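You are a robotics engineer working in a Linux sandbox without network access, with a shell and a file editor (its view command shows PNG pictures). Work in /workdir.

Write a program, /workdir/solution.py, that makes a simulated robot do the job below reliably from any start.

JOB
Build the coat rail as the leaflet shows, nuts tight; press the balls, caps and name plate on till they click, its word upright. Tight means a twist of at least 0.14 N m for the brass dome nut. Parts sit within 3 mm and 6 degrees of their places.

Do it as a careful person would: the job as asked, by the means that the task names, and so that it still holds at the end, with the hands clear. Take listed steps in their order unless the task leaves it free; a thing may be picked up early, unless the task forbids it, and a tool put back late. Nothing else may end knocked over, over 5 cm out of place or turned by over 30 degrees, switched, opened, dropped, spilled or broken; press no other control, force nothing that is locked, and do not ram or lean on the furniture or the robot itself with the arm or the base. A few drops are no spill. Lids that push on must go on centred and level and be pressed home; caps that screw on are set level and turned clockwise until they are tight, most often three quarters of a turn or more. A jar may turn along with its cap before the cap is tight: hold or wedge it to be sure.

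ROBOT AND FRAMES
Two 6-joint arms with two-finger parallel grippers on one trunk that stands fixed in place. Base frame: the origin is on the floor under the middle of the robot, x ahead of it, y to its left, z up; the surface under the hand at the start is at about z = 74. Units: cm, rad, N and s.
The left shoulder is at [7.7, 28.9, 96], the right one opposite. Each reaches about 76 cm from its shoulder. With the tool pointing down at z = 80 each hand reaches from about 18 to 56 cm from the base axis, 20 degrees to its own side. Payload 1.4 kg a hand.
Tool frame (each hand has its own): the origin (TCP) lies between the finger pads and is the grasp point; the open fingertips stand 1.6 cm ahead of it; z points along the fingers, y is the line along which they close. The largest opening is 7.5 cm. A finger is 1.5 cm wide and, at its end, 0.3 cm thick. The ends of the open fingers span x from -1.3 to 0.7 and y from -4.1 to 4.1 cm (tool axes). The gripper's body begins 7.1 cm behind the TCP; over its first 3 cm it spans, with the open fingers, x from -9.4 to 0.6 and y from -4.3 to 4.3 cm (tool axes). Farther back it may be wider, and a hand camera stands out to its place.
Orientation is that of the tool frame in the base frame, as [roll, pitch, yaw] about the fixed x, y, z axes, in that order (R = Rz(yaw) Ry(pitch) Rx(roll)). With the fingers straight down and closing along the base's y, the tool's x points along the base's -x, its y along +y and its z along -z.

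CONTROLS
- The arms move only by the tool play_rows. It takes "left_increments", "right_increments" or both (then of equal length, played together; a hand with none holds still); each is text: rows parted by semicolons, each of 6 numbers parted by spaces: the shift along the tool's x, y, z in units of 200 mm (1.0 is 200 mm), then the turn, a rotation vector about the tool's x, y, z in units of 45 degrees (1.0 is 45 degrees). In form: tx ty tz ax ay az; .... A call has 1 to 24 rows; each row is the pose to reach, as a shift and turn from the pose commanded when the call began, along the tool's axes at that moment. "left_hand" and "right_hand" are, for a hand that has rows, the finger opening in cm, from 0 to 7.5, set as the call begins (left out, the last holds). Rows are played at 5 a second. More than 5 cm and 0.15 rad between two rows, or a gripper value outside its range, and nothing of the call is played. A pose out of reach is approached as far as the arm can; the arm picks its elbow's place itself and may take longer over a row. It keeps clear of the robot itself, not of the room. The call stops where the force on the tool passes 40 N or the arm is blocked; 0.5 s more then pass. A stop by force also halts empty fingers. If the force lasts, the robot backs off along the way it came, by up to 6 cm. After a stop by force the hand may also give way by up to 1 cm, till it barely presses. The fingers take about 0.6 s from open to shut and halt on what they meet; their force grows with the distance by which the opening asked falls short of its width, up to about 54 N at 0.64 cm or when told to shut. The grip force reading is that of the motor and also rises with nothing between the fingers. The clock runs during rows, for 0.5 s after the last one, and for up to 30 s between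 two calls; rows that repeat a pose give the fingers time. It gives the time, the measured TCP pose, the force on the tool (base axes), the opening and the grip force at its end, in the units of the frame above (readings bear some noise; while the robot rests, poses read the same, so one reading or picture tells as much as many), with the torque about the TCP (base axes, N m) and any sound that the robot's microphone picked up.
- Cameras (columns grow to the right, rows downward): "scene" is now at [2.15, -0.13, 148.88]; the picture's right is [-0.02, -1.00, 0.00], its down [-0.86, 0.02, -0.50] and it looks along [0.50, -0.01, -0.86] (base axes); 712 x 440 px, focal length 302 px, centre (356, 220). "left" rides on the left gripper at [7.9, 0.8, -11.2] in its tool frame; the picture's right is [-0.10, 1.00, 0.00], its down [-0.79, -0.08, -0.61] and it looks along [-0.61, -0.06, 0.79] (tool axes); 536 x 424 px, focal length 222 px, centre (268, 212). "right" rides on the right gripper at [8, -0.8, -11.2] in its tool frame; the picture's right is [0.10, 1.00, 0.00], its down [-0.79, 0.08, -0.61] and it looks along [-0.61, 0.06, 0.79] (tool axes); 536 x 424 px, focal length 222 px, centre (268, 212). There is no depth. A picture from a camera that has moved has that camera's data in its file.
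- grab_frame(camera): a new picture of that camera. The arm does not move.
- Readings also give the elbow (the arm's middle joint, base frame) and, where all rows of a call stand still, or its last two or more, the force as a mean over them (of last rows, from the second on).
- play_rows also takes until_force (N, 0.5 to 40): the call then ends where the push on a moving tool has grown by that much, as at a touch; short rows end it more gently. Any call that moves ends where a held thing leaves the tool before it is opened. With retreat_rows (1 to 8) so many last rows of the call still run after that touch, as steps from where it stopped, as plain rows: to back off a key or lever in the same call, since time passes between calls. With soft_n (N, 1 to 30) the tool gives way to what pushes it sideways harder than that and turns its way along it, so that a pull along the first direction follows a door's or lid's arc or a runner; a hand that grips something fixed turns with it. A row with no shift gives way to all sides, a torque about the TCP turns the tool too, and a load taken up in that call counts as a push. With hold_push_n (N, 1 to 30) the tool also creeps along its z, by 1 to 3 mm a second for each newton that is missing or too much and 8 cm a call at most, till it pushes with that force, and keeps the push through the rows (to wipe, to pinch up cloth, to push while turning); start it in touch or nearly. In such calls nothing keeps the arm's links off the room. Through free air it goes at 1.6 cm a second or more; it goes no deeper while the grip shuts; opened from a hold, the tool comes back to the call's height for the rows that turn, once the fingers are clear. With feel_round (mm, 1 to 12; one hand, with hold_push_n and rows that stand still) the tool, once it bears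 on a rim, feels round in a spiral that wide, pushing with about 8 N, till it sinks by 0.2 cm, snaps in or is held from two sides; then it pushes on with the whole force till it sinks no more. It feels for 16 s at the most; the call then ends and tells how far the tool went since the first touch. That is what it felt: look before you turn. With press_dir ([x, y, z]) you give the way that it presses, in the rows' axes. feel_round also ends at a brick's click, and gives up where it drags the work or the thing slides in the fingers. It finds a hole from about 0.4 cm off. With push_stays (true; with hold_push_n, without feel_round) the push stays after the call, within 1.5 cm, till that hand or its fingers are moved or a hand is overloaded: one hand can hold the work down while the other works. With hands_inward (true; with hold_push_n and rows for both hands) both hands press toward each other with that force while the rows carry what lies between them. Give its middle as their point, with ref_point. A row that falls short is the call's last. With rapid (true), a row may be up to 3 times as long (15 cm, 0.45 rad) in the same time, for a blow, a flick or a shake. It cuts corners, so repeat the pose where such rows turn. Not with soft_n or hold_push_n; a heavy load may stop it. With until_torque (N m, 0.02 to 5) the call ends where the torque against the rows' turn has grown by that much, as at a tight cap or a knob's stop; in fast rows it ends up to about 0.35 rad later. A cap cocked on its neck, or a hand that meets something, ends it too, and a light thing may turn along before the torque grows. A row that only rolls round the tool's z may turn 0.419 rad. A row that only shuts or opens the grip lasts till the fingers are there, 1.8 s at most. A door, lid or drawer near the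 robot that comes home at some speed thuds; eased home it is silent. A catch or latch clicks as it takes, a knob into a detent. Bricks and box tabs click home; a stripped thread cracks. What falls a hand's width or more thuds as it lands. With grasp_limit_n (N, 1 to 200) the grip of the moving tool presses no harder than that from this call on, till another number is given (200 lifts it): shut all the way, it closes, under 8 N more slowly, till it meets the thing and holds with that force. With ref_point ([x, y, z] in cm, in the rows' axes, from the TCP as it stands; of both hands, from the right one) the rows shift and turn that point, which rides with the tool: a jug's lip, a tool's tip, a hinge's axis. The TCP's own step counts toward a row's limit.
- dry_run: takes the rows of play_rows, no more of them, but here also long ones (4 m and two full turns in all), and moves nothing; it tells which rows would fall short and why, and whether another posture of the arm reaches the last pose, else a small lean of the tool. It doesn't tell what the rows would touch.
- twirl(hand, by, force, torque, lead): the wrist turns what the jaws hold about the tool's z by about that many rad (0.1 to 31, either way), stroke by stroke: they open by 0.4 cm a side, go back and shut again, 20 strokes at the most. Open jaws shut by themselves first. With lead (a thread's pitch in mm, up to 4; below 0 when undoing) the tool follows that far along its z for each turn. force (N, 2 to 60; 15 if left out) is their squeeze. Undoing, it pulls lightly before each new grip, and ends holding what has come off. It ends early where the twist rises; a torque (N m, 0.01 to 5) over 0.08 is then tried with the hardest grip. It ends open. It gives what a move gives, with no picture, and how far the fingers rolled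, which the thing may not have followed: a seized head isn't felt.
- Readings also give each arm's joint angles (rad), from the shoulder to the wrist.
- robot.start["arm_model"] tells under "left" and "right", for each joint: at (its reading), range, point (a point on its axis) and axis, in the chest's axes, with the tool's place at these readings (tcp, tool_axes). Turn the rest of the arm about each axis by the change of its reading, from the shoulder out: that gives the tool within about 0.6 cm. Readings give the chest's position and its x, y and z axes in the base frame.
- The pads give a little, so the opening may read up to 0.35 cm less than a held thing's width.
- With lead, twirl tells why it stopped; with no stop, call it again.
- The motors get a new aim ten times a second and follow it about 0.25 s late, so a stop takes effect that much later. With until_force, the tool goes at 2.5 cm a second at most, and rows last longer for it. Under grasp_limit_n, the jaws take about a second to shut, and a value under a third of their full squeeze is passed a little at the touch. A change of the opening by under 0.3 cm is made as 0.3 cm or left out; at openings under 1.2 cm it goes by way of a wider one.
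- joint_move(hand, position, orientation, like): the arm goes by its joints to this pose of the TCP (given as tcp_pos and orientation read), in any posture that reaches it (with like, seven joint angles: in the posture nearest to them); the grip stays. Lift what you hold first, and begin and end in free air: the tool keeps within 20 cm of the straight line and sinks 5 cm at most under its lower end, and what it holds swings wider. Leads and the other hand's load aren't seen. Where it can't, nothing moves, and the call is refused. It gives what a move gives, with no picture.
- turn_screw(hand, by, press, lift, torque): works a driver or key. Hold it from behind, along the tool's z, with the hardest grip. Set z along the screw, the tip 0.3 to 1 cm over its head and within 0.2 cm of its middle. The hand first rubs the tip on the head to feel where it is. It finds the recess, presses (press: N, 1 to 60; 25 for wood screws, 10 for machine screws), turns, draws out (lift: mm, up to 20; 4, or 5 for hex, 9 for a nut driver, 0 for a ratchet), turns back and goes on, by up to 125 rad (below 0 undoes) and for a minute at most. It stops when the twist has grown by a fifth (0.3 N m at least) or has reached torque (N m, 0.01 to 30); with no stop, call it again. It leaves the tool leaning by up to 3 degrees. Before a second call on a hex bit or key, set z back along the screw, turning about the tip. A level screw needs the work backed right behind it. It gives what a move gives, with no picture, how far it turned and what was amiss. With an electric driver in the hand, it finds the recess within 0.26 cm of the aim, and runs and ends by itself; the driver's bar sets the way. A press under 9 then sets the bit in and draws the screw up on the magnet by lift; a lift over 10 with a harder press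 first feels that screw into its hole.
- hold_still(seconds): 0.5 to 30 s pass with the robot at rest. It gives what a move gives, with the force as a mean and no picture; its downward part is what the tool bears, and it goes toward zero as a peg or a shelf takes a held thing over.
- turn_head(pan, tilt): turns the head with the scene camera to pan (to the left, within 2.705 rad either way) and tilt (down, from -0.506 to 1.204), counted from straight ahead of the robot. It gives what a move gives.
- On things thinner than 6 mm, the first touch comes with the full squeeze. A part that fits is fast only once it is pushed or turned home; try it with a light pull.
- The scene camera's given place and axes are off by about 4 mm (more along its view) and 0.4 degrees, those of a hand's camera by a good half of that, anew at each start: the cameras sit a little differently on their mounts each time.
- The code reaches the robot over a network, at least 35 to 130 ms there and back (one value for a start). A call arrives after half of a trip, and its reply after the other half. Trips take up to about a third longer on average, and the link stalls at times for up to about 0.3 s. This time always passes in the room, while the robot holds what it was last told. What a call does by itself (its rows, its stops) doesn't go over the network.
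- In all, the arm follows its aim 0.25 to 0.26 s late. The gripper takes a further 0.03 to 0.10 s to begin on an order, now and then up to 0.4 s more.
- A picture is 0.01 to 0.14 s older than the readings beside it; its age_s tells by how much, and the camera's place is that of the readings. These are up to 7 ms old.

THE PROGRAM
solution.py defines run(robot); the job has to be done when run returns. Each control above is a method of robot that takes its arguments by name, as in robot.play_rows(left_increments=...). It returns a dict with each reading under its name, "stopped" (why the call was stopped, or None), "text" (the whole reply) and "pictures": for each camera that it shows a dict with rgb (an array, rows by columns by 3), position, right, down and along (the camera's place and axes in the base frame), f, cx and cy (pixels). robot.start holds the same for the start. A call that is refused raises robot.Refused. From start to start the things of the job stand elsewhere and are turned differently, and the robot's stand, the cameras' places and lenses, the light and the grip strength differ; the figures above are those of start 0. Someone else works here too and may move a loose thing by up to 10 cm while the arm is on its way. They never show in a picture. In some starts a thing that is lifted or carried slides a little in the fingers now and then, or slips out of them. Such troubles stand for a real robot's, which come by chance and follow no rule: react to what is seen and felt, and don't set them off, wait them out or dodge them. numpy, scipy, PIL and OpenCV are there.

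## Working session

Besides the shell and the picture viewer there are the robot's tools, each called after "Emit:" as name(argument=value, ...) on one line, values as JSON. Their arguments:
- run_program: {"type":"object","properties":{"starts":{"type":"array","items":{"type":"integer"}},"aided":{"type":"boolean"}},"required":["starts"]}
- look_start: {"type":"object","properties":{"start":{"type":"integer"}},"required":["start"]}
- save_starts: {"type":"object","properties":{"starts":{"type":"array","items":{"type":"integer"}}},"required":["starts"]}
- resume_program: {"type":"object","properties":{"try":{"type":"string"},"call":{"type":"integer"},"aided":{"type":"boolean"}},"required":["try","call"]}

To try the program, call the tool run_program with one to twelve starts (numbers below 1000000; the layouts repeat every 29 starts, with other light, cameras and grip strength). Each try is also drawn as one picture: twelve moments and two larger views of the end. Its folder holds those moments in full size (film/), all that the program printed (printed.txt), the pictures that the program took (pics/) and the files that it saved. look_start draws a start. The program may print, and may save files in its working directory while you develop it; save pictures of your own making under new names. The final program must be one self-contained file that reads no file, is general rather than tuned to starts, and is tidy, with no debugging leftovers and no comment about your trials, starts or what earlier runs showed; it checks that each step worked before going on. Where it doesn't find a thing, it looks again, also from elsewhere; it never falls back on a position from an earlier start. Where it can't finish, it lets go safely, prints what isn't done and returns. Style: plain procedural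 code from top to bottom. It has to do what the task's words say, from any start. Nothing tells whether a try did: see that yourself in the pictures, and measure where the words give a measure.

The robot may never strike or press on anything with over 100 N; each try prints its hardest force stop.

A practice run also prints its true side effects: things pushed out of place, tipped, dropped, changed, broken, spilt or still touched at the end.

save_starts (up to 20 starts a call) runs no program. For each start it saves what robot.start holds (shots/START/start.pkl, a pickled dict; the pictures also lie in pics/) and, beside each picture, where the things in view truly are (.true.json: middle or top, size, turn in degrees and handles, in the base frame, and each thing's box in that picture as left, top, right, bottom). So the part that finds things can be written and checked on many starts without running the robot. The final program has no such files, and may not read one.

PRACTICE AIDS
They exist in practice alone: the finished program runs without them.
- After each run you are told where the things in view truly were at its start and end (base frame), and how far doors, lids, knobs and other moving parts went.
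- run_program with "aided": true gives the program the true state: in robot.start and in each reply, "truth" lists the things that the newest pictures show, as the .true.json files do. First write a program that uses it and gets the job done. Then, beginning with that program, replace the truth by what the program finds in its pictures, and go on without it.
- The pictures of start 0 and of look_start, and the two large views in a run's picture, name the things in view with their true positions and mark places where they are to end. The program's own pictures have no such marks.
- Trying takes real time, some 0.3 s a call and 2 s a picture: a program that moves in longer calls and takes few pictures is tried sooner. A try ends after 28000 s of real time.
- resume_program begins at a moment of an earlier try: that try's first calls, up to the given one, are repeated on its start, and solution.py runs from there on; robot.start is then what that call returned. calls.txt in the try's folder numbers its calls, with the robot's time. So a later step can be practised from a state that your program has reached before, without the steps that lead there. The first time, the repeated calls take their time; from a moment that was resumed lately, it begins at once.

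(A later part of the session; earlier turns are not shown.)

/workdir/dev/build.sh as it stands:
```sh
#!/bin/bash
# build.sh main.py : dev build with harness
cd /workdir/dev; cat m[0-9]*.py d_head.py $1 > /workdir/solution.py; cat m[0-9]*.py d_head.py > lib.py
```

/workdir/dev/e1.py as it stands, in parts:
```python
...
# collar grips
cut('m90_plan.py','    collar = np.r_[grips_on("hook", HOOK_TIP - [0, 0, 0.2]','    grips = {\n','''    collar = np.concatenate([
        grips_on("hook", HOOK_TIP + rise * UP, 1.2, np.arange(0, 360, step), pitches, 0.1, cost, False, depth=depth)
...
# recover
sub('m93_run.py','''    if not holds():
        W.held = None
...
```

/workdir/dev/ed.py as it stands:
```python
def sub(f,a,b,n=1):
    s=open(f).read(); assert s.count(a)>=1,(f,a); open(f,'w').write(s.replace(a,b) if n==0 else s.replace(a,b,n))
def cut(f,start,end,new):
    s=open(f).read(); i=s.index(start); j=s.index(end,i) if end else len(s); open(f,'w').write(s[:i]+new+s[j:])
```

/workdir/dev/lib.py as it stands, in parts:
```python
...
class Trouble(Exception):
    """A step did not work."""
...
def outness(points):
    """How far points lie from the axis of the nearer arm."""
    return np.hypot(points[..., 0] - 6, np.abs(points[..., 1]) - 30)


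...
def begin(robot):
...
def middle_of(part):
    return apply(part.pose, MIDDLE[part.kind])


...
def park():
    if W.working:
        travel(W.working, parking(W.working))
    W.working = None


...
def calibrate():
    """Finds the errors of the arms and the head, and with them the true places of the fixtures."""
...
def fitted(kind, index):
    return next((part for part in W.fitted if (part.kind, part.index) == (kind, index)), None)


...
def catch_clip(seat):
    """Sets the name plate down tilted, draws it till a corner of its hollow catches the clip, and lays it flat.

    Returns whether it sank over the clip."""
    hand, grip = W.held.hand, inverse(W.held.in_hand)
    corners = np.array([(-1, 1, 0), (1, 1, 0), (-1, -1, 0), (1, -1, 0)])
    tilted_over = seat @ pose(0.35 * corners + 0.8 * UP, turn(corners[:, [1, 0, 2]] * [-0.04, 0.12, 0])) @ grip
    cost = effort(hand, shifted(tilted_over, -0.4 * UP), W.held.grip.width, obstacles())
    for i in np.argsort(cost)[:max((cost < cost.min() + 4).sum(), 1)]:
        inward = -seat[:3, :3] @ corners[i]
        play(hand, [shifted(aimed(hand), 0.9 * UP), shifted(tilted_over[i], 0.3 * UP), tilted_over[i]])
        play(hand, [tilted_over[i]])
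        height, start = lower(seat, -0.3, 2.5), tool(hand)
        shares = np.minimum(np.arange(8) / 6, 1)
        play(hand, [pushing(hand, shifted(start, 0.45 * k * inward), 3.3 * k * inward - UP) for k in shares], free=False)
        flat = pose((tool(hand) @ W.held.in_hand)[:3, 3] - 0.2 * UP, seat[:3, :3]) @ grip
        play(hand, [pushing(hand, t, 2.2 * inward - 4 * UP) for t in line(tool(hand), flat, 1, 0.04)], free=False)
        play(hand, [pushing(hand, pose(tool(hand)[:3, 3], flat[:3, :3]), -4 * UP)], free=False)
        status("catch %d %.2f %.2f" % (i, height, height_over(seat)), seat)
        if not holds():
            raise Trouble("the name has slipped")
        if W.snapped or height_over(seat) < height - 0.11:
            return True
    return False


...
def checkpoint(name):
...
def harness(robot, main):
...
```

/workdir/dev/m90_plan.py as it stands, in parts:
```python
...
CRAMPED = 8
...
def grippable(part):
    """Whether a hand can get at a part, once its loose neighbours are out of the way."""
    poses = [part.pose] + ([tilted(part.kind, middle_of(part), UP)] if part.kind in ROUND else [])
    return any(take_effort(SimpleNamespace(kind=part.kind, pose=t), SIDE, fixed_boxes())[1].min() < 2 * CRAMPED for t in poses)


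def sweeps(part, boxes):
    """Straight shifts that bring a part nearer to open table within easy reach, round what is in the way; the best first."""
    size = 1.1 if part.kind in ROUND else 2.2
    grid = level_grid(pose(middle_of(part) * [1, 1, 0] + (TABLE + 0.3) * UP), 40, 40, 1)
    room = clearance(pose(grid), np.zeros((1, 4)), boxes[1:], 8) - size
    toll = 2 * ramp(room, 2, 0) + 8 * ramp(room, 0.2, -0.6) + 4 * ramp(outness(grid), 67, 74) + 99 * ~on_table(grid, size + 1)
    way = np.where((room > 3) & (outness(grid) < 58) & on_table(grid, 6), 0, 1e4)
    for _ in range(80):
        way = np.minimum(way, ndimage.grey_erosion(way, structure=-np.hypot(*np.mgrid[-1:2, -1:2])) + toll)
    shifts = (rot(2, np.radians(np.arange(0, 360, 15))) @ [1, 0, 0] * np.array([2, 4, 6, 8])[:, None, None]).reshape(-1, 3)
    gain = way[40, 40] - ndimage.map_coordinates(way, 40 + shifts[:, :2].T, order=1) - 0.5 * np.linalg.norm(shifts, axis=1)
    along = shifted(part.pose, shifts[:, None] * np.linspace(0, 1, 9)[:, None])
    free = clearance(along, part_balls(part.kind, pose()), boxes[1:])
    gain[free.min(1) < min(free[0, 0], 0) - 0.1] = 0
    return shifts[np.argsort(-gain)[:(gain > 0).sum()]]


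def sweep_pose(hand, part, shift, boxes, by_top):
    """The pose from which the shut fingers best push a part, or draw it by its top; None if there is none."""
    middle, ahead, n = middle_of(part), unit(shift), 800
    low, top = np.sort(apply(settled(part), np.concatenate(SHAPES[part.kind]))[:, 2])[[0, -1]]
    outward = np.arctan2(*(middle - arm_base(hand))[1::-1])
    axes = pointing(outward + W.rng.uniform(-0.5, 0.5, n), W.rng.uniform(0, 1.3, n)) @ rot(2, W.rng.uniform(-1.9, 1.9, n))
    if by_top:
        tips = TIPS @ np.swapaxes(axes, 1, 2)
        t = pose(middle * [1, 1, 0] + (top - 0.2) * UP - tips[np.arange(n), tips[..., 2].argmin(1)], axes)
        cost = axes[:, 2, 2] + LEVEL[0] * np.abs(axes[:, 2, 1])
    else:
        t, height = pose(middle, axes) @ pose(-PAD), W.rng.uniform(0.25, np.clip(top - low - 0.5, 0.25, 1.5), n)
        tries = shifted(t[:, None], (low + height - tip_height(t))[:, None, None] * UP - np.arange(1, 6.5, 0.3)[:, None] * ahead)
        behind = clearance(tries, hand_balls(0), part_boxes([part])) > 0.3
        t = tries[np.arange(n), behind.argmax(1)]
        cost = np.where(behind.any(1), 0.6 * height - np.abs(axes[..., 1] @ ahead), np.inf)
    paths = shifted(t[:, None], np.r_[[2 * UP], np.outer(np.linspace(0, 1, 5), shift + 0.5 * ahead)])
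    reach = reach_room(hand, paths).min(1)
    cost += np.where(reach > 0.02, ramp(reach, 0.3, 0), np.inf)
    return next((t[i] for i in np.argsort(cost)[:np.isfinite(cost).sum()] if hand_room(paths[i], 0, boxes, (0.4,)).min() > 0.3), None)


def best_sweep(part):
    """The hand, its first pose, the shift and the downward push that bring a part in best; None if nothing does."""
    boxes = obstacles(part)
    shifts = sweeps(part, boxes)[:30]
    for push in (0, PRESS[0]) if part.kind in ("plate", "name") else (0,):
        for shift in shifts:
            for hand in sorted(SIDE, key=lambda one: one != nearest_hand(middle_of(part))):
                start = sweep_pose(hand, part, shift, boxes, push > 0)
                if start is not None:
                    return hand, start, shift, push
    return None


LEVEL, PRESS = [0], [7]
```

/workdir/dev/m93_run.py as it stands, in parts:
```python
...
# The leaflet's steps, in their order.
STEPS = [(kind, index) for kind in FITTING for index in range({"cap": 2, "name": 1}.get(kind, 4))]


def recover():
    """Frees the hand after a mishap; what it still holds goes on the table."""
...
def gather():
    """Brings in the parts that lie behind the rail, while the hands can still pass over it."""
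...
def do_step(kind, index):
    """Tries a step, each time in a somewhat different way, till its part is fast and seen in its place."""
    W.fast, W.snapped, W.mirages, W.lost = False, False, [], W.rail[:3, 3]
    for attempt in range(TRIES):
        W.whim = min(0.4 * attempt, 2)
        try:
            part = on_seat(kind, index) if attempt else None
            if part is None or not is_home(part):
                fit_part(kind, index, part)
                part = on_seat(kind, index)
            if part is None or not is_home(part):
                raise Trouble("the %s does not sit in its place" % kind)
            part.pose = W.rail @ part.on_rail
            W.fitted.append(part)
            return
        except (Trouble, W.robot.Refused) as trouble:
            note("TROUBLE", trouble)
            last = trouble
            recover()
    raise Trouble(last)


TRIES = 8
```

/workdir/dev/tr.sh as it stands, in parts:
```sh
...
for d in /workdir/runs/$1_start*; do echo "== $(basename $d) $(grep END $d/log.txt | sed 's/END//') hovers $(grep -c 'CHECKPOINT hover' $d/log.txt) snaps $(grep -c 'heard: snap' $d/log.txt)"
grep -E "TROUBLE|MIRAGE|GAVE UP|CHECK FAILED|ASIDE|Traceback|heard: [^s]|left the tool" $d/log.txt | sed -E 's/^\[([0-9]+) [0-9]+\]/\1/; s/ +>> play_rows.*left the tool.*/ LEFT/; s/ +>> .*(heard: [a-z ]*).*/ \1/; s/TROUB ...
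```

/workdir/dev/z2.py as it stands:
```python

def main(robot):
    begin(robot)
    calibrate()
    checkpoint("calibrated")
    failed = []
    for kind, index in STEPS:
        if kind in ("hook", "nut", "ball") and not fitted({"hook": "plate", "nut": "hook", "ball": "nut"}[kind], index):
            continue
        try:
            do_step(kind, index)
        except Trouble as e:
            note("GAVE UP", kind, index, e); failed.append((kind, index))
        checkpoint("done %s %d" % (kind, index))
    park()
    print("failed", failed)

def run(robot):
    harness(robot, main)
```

```bash
cd /workdir/dev; for s in 20 49 78; do grep "SWEEP\|  at \|  to \|examine\|TROUBLE\|plan \|put " ../runs/036_start$s/log.txt | sed -E 's/^\[([0-9]+) [0-9]+\] +/\1 /; s/([0-9]\.[0-9]{2})[0-9]/\1/g; s/  +/ /g; s/examine [a-z]+ name \[[^]]*\]//; s/tilt [0-9]+ //; s/SWEEP left name \[[^]]*\]/S/' | tr '\n' '|' | sed 's/|[0-9]* S/\nS/g' | cut -c1-330; echo; echo; done
```

```text
75  -> [76.41 16.05 74.42] yaw -27 [0.95 0.92 0.89 ]
S [1. 1.73 0. ] 0 yaw -112 pitch 7 [ 0.66 -0.26 0.70] 74.37|78 at [-0.10 0.07 -0.00] [-2.4 0.3 0.8]|79 to [1.27 2.00 0.14 ] [-3.3 0.2 1. ]|90  -> [77.56 17.51 74.22] yaw -28 [0.91 0.92 0.93]
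S [0. 8. 0.] 4 yaw 86 pitch 8 [-0.64 0.04 -0.76] 74.80|94 at [ 0.03 -0.06 -0.01] [2.4 0.2 4.3]|95 to [ 0.06 7.95 -0.08] [ 2.2 -1.7 2.9]|106  -> [77.23 24.90 74.54] yaw -27 [0.93 0.93 0.93]
S [0. 6. 0.] 0 yaw -73 pitch 36 [0.70 0.20 0.67] 74.49|109 at [-0.10 -0.05 -0.03] [-2.4 1.2 1.2]|110 to [0.14 6.55 0.04 ] [-2.9 -1.1 1.2]|122  -> [77.48 30.94 74.40] yaw -12 [0.94 0.88 0.89]
S [0. 4. 0.] 0 yaw 86 pitch 15 [-0.67 0.04 -0.73] 74.49|125 at [-0.02 -0.01 -0.00] [-2.8 0.4 0.5]|126 to [ 0.07 4.38 -0.06] [-2.4 -1.4 1.4]|138  -> [77.86 34.42 74.5 ] yaw -6 [0.94 0.93 0.93]
S [0. 4. 0.] 0 yaw 102 pitch 12 [-0.65 -0.13 -0.74] 74.37|142 at [-0.06 0.02 -0.25] [ 2.1 0.6 -0.1]|143 to [0.00 4.45 0.15] [ 3.7 -0.7 0. ]|153  -> [78.20 38.01 74.47] yaw -4 [0.93 0.91 0.89 ]
S [0.51 1.93 0. ] 0 yaw 56 pitch 35 [-0.62 0.41 -0.66] 74.44|156 at [-0.04 -0.03 -0.03] [ 0.5 0.3 -0.3]|157 to [0.85 2.45 0.37] [-4.2 -1. 1.5]|166  -> [78.44 38.7 74.47] yaw -2 [0.92 0.89 0.93]
S [1. 1.73 0. ] 0 yaw -84 pitch 11 [0.68 0.07 0.72] 74.28|169 at [ 0.02 -0.01 -0.04] [-2.6 0. 0.9]|170 to [1.36 2.09 0.07 ] [-2.9 -0.1 1.6]|181  -> [79.09 40.45 74.40] yaw -6 [0.91 0.84 0.89]
S [-1.41 1.41 0. ] 4 yaw -67 pitch 18 [0.56 0.23 0.78] 74.80|184 at [-0.00 0.06 -0.04] [-5. -1.3 5.2]|185 to [-1.46 1.25 0.06] [ 3.7 -1.1 3.3]|197  -> [77.02 41.13 74.58] yaw -7 [0.94 0.92 0.92]
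S [1.03 3.86 0. ] 0 yaw -51 pitch 33 [0.55 0.44 0.70] 74.43|200 at [0.03 0.04 0.07] [ 0.2 -0.1 0.1]|201 to [ 1.16 4.37 -0.08 ] [-5.1 -1.9 1.7]|211  -> [77.74 45.00 74.53] yaw -6 [0.89 0.88 0.89]
S [-6.92 4. 0. ] 4 yaw 60 pitch 35 [-0.57 0.32 -0.75] 74.83|214 at [ 0.03 0.08 -0.04] [3.8 1.2 3.8]|215 to [-7.70 3.90 -0.82] [ 2.6 -0.3 0.6]|224  -> [73.11 47.41 74.50] yaw 6 [0.94 0.89 0.91]|224 plan left staged 16.21 6.04 yaw 6 pitch 50 [5.54]|232 TROUBLE in gather there is no room to put a name down|233 put [43.75 66.43 75.3


75  -> [76.21 15.89 74.50] yaw -27 [0.96 0.95 0.93]
S [0.51 1.93 0. ] 0 yaw 52 pitch 28 [-0.59 0.45 -0.66] 74.38|78 at [0.02 0.04 0.03] [-2.8 0. 1.2]|79 to [ 0.59 2.40 -0.11] [-0.6 0. -0.2]|91  -> [76.95 17.26 74.42] yaw -22 [0.94 0.94 0.95]
S [1.03 3.86 0. ] 0 yaw -84 pitch 22 [0.69 0.06 0.71] 74.42|94 at [-0.11 0.00 -0.24] [ 2.3 -1.2 0. ]|95 to [ 1.09 4.45 -0.11] [-5.2 2.1 1.3]|107  -> [78.20 20.93 74.34 ] yaw -18 [0.95 0.93 0.96]
S [-2.07 7.72 0. ] 9 yaw 50 pitch 28 [-0.51 0.42 -0.74] 74.80|111 at [-0.04 0.03 -0.19] [ 4.2 -1.3 5.6]|112 to [-2.33 7.26 -0.27] [-0.2 -2.9 9.5]|122  -> [74.96 28.72 74.43 ] yaw -18 [0.95 0.94 0.95]
S [0. 8. 0.] 0 yaw -30 pitch 37 [0.41 0.71 0.56] 74.37|125 at [ 0.05 -0.05 0.15] [-3.2 -0.5 0. ]|126 to [-0.10 8.45 -0.13] [ 2.4 0.3 -0.8]|136  -> [76.38 36.12 74.34] yaw -19 [0.95 0.90 0.93]
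S [-0.51 1.93 0. ] 0 yaw -87 pitch 15 [0.68 0.03 0.73 ] 74.34|140 at [0.01 0.07 0.13] [-0.3 0.1 1.4]|141 to [-0.33 2.21 0.14] [3.3 0.3 0.9]|151  -> [76.05 37.36 74.46] yaw -21 [0.95 0.95 0.94]
S [0. 8. 0.] 0 yaw -35 pitch 34 [0.42 0.61 0.66] 74.32|154 at [-0.04 0.05 -0.15] [ 4.8 -0.9 -1.7]|155 to [0.07 8.55 0.17] [-1.8 -0.3 0.5]|164  -> [77.34 44.76 74.42 ] yaw -18 [0.95 0.94 0.95]
S [-6.92 4. 0. ] 9 yaw 84 pitch 11 [-0.52 0.05 -0.85] 74.80|168 at [-0.00 0.19 -0.33] [-1.6 0. 8.8]|169 to [-7.13 3.78 -0.26] [ 3.6 -0.8 8.4]|178  -> [70.01 48.27 74.58 ] yaw 3 [0.96 0.95 0.95 ]|178 TROUBLE in gather a name cannot be gripped|


75  -> [76.31 16.04 74.54] yaw -27 [0.95 0.95 0.93]
S [1. 1.73 0. ] 0 yaw -66 pitch 35 [0.72 0.31 0.61] 74.37|78 at [ 0.05 -0.03 0.07] [-2.4 1.4 0.9]|79 to [1.33 2.13 0.12] [-2.3 0.5 0.1]|90  -> [77.25 17.62 74.38] yaw -26 [0.94 0.95 0.96]
S [0.51 1.93 0. ] 0 yaw -80 pitch 28 [0.69 0.11 0.71] 74.42|93 at [-0.00 0.05 0.00] [-2.4 0.7 0.7]|94 to [ 0.68 2.34 -0.04] [-2.9 -0.1 0.3]|106  -> [77.67 19.44 74.53] yaw -23 [0.94 0.94 0.93]
S [1. 1.73 0. ] 0 yaw -79 pitch 28 [0.71 0.13 0.69] 74.49|109 at [-0.04 -0.03 0.06] [ 0.6 -0.1 0. ]|110 to [1.3 2. 0.14] [-3.1 0.6 0.2]|121  -> [78.50 21.02 74.47] yaw -23 [0.95 0.94 0.94]
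S [0. 8. 0.] 6 yaw 64 pitch 36 [-0.63 0.31 -0.70] 74.80|124 at [ 0.02 -0.13 -0.08 ] [-2.8 0.3 6.4]|125 to [-0.54 7.19 -0.92] [-2.6 -3.8 4.8]|137  -> [78.59 21.14 74.55] yaw -23 [0.95 0.95 0.94]
S [-1.55 5.79 0. ] 6 yaw 71 pitch 25 [-0.62 0.21 -0.75] 74.85|141 at [ 0.08 -0.09 -0.13] [-1.7 -0.7 5.4]|142 to [-2.09 5.14 -0.74] [ 0.2 -4.6 6.2]|153  -> [78.57 21.10 74.59] yaw -23 [0.93 0.94 0.95]
S [0. 8. 0.] 6 yaw 73 pitch 21 [-0.61 0.18 -0.76] 74.89|157 at [-0.13 -0.16 -0.12] [-1.8 0.5 5.2]|158 to [-0.83 7.41 -0.96] [-4.7 -3.2 7.4]|170  -> [78.61 21.12 74.62] yaw -25 [0.94 0.95 0.94]
S [0. 8. 0.] 6 yaw -85 pitch 25 [0.65 0.05 0.75] 74.92|173 at [-0.04 -0.05 -0.10] [ 1.3 -0.5 6.5]|174 to [-0.68 6.89 -0.88] [ 2.1 -3.6 3.2]|185  -> [78.85 21.28 74.55] yaw -25 [0.95 0.93 0.94]
S [-2. 3.46 0. ] 6 yaw -85 pitch 24 [0.66 0.05 0.74] 74.85|189 at [ 0.09 -0.01 -0.08] [-3.2 1.2 6.2]|190 to [-2.58 3.14 -0.72 ] [ 3.5 -3.7 5.5]|201  -> [78.83 20.97 74.49 ] yaw -25 [0.96 0.95 0.95]
S [0. 8. 0.] 6 yaw -75 pitch 29 [0.64 0.17 0.74] 74.80|204 at [ 0.07 -0.12 -0.04] [ 0.3 -0.1 7.5]|205 to [-0.60 6.85 -0.85] [-2.6 -3.9 5.7]|217  -> [78.97 21.2 74.55] yaw -26 [0.95 0.91 0.95]
S [-1.03 3.86 0. ] 6 yaw 93 pitch 3 [-0.64 -0.03 -0.76] 74.85|220 at [ 0.08 0.08 -0.13] [-1.8 -0.4 5.5]|221 to [-1.62 3.48 -0.86] [ 3.8 -3. 3. ]|232  -> [78.87 21.07 74.61] yaw -27 [0.94 0.94 0.95]
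S [-2. 3.46 0. ] 6 yaw -62 pitch 35 [0.61 0.32 0.72] 74.91|235 at [ 0.01 -0.01 -0.12] [0.6 0.4 6.4]|236 to [-2.61 2.99 -0.63] [ 2.9 -4.8 6.7]|248  -> [79.22 21.15 74.31 ] yaw -27 [0.94 0.94 0.95]
S [0. 8. 0.] 6 yaw -83 pitch 26 [0.63 0.07 0.76] 74.80|251 at [ 0.01 -0.12 0.01] [ 0.4 -0.6 5.8]|252 to [-0.60 6.86 -0.79] [ 2.4 -4.6 4. ]|263  -> [78.94 21.17 74.62] yaw -27 [0.95 0.95 0.94]|263 TROUBLE in gather a name cannot be gripped|
```

```bash
cd /workdir/dev
cat > e2.py <<'EOF'
from ed import *
sub('m90_plan.py',' + LEVEL[0] * np.abs(axes[:, 2, 1])','')
sub('m90_plan.py','(0, PRESS[0]) if','(0, 6) if')
sub('m90_plan.py','\n\nLEVEL, PRESS = [0], [7]\n','')
sub('m90_plan.py','''    return shifts[np.argsort(-gain)''','''    gain[outness(middle_of(part) + shifts) > max(outness(middle_of(part)), 69)] = 0
    return shifts[np.argsort(-gain)''')
sub('m90_plan.py','.min() < 2 * CRAMPED for t in poses)','.min() < CRAMPED + 4 for t in poses)')
cut('m93_run.py','TRIES = 8',None,'''def run_job(robot):
    begin(robot)
    try:
        calibrate()
        checkpoint("calibrated")
        gather()
        for kind, index in STEPS:
            if kind not in NEEDS or fitted(NEEDS[kind], index):
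                do_step(kind, index)
                checkpoint("done %s %d" % (kind, index))
    except (Trouble, robot.Refused) as trouble:
        print("Stopped:", trouble)
    for _ in range(3):
        try:
            park()
        except (Trouble, robot.Refused):
            recover()
    undone = ["%s %d" % (kind, index + 1) for kind, index in STEPS if not fitted(kind, index)]
    print("Not done: " + ", ".join(undone) if undone else "The coat rail is built.")
''')
sub('m93_run.py','range(TRIES)','range(8)')
sub('m93_run.py','''            last = trouble
            recover()
    raise Trouble(last)
''','''            reason = str(trouble)
            recover()
    print("Gave up on %s %d: %s" % (kind, index + 1, reason))
''')
sub('m93_run.py','''.get(kind, 4))]
''','''.get(kind, 4))]
# What has to be on a station before a kind of part goes on.
NEEDS = {"hook": "plate", "nut": "hook", "ball": "nut"}
''')
open('z2.py','w').write('''

def run(robot):
    harness(robot, run_job)
''')
EOF
python e2.py; ./build.sh z2.py; tail -5 m90_plan.py; sed -n 28,110p m93_run.py; python -c "import lib"
```

```text
            for hand in sorted(SIDE, key=lambda one: one != nearest_hand(middle_of(part))):
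                start = sweep_pose(hand, part, shift, boxes, push > 0)
                if start is not None:
                    return hand, start, shift, push
    return None
    rests = rot(2, np.radians(np.arange(0, 360, 15)))[:, None] @ np.array(RESTS[part.kind])
    places = resting(part.kind, rests, spots[:, None, None])
    try:
        lift_off()
        put_down(places.reshape(-1, 4, 4), (crowding[:, None, None] - places[..., 2, 2]).ravel())
    except Trouble as trouble:
        note("TROUBLE in recover", trouble)
        if holds():
            lower(pose(TABLE * UP), -2, 4)
            let_go(hand)
        W.held = None


def gather():
    """Brings in the parts that lie behind the rail, while the hands can still pass over it."""
    for seen in [part for part in W.parts if within(middle_of(part), W.rail @ pose([25, 0, 0]), (20, 22))]:
        try:
            part = confirm(look_from_head(), seen.kind, seen.colour, middle_of(seen), middle_of(seen))
            if part is not None:
                part = fetch(part)
                relay(part, approach(part, None))
        except (Trouble, W.robot.Refused) as trouble:
            note("TROUBLE in gather", trouble)
            recover()


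def fit_part(kind, index, part):
    """Fits a part to its seat: the one that already lies there, or else a loose one."""
    seat = W.rail @ on_rail(kind, index)
    if part is None:
        part = fetch(find_loose(kind, PLATES[index] if kind == "plate" else None, seat[:3, 3]))
    else:
        W.parts = [one for one in find_parts(look_from_head()) if np.linalg.norm(middle_of(one) - middle_of(part)) > 2] + [part]
        if not is_on(part, seat):
            examine(part, part.hand)
    lies_on = is_on(part, seat)
    way = approach(part, seat) if lies_on else make_ready(part, seat)
    marks = find_seat(way.hand, kind, index)
    grasp(part, way)
    W.fast = lies_on and FITTING[kind](shifted(way.pose, (seat - way.pose)[2, 3] * UP))
    for _ in range(3):
        if not W.fast:
            take_up()
            seat = hover(index, *marks)
            checkpoint("hover %s %d" % (kind, index))
            W.fast = FITTING[kind](seat)
    if not W.fast:
        raise Trouble("a %s does not go on" % kind)
    let_go(part.hand)


def do_step(kind, index):
    """Tries a step, each time in a somewhat different way, till its part is fast and seen in its place."""
    W.fast, W.snapped, W.mirages, W.lost = False, False, [], W.rail[:3, 3]
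    for attempt in range(8):
        W.whim = min(0.4 * attempt, 2)
        try:
            part = on_seat(kind, index) if attempt else None
            if part is None or not is_home(part):
                fit_part(kind, index, part)
                part = on_seat(kind, index)
            if part is None or not is_home(part):
                raise Trouble("the %s does not sit in its place" % kind)
            part.pose = W.rail @ part.on_rail
            W.fitted.append(part)
            return
        except (Trouble, W.robot.Refused) as trouble:
            note("TROUBLE", trouble)
            reason = str(trouble)
            recover()
    print("Gave up on %s %d: %s" % (kind, index + 1, reason))


def run_job(robot):
    begin(robot)
    try:
        calibrate()
        checkpoint("calibrated")
        gather()
        for kind, index in STEPS:
            if kind not in NEEDS or fitted(NEEDS[kind], index):
                do_step(kind, index)
                checkpoint("done %s %d" % (kind, index))
```

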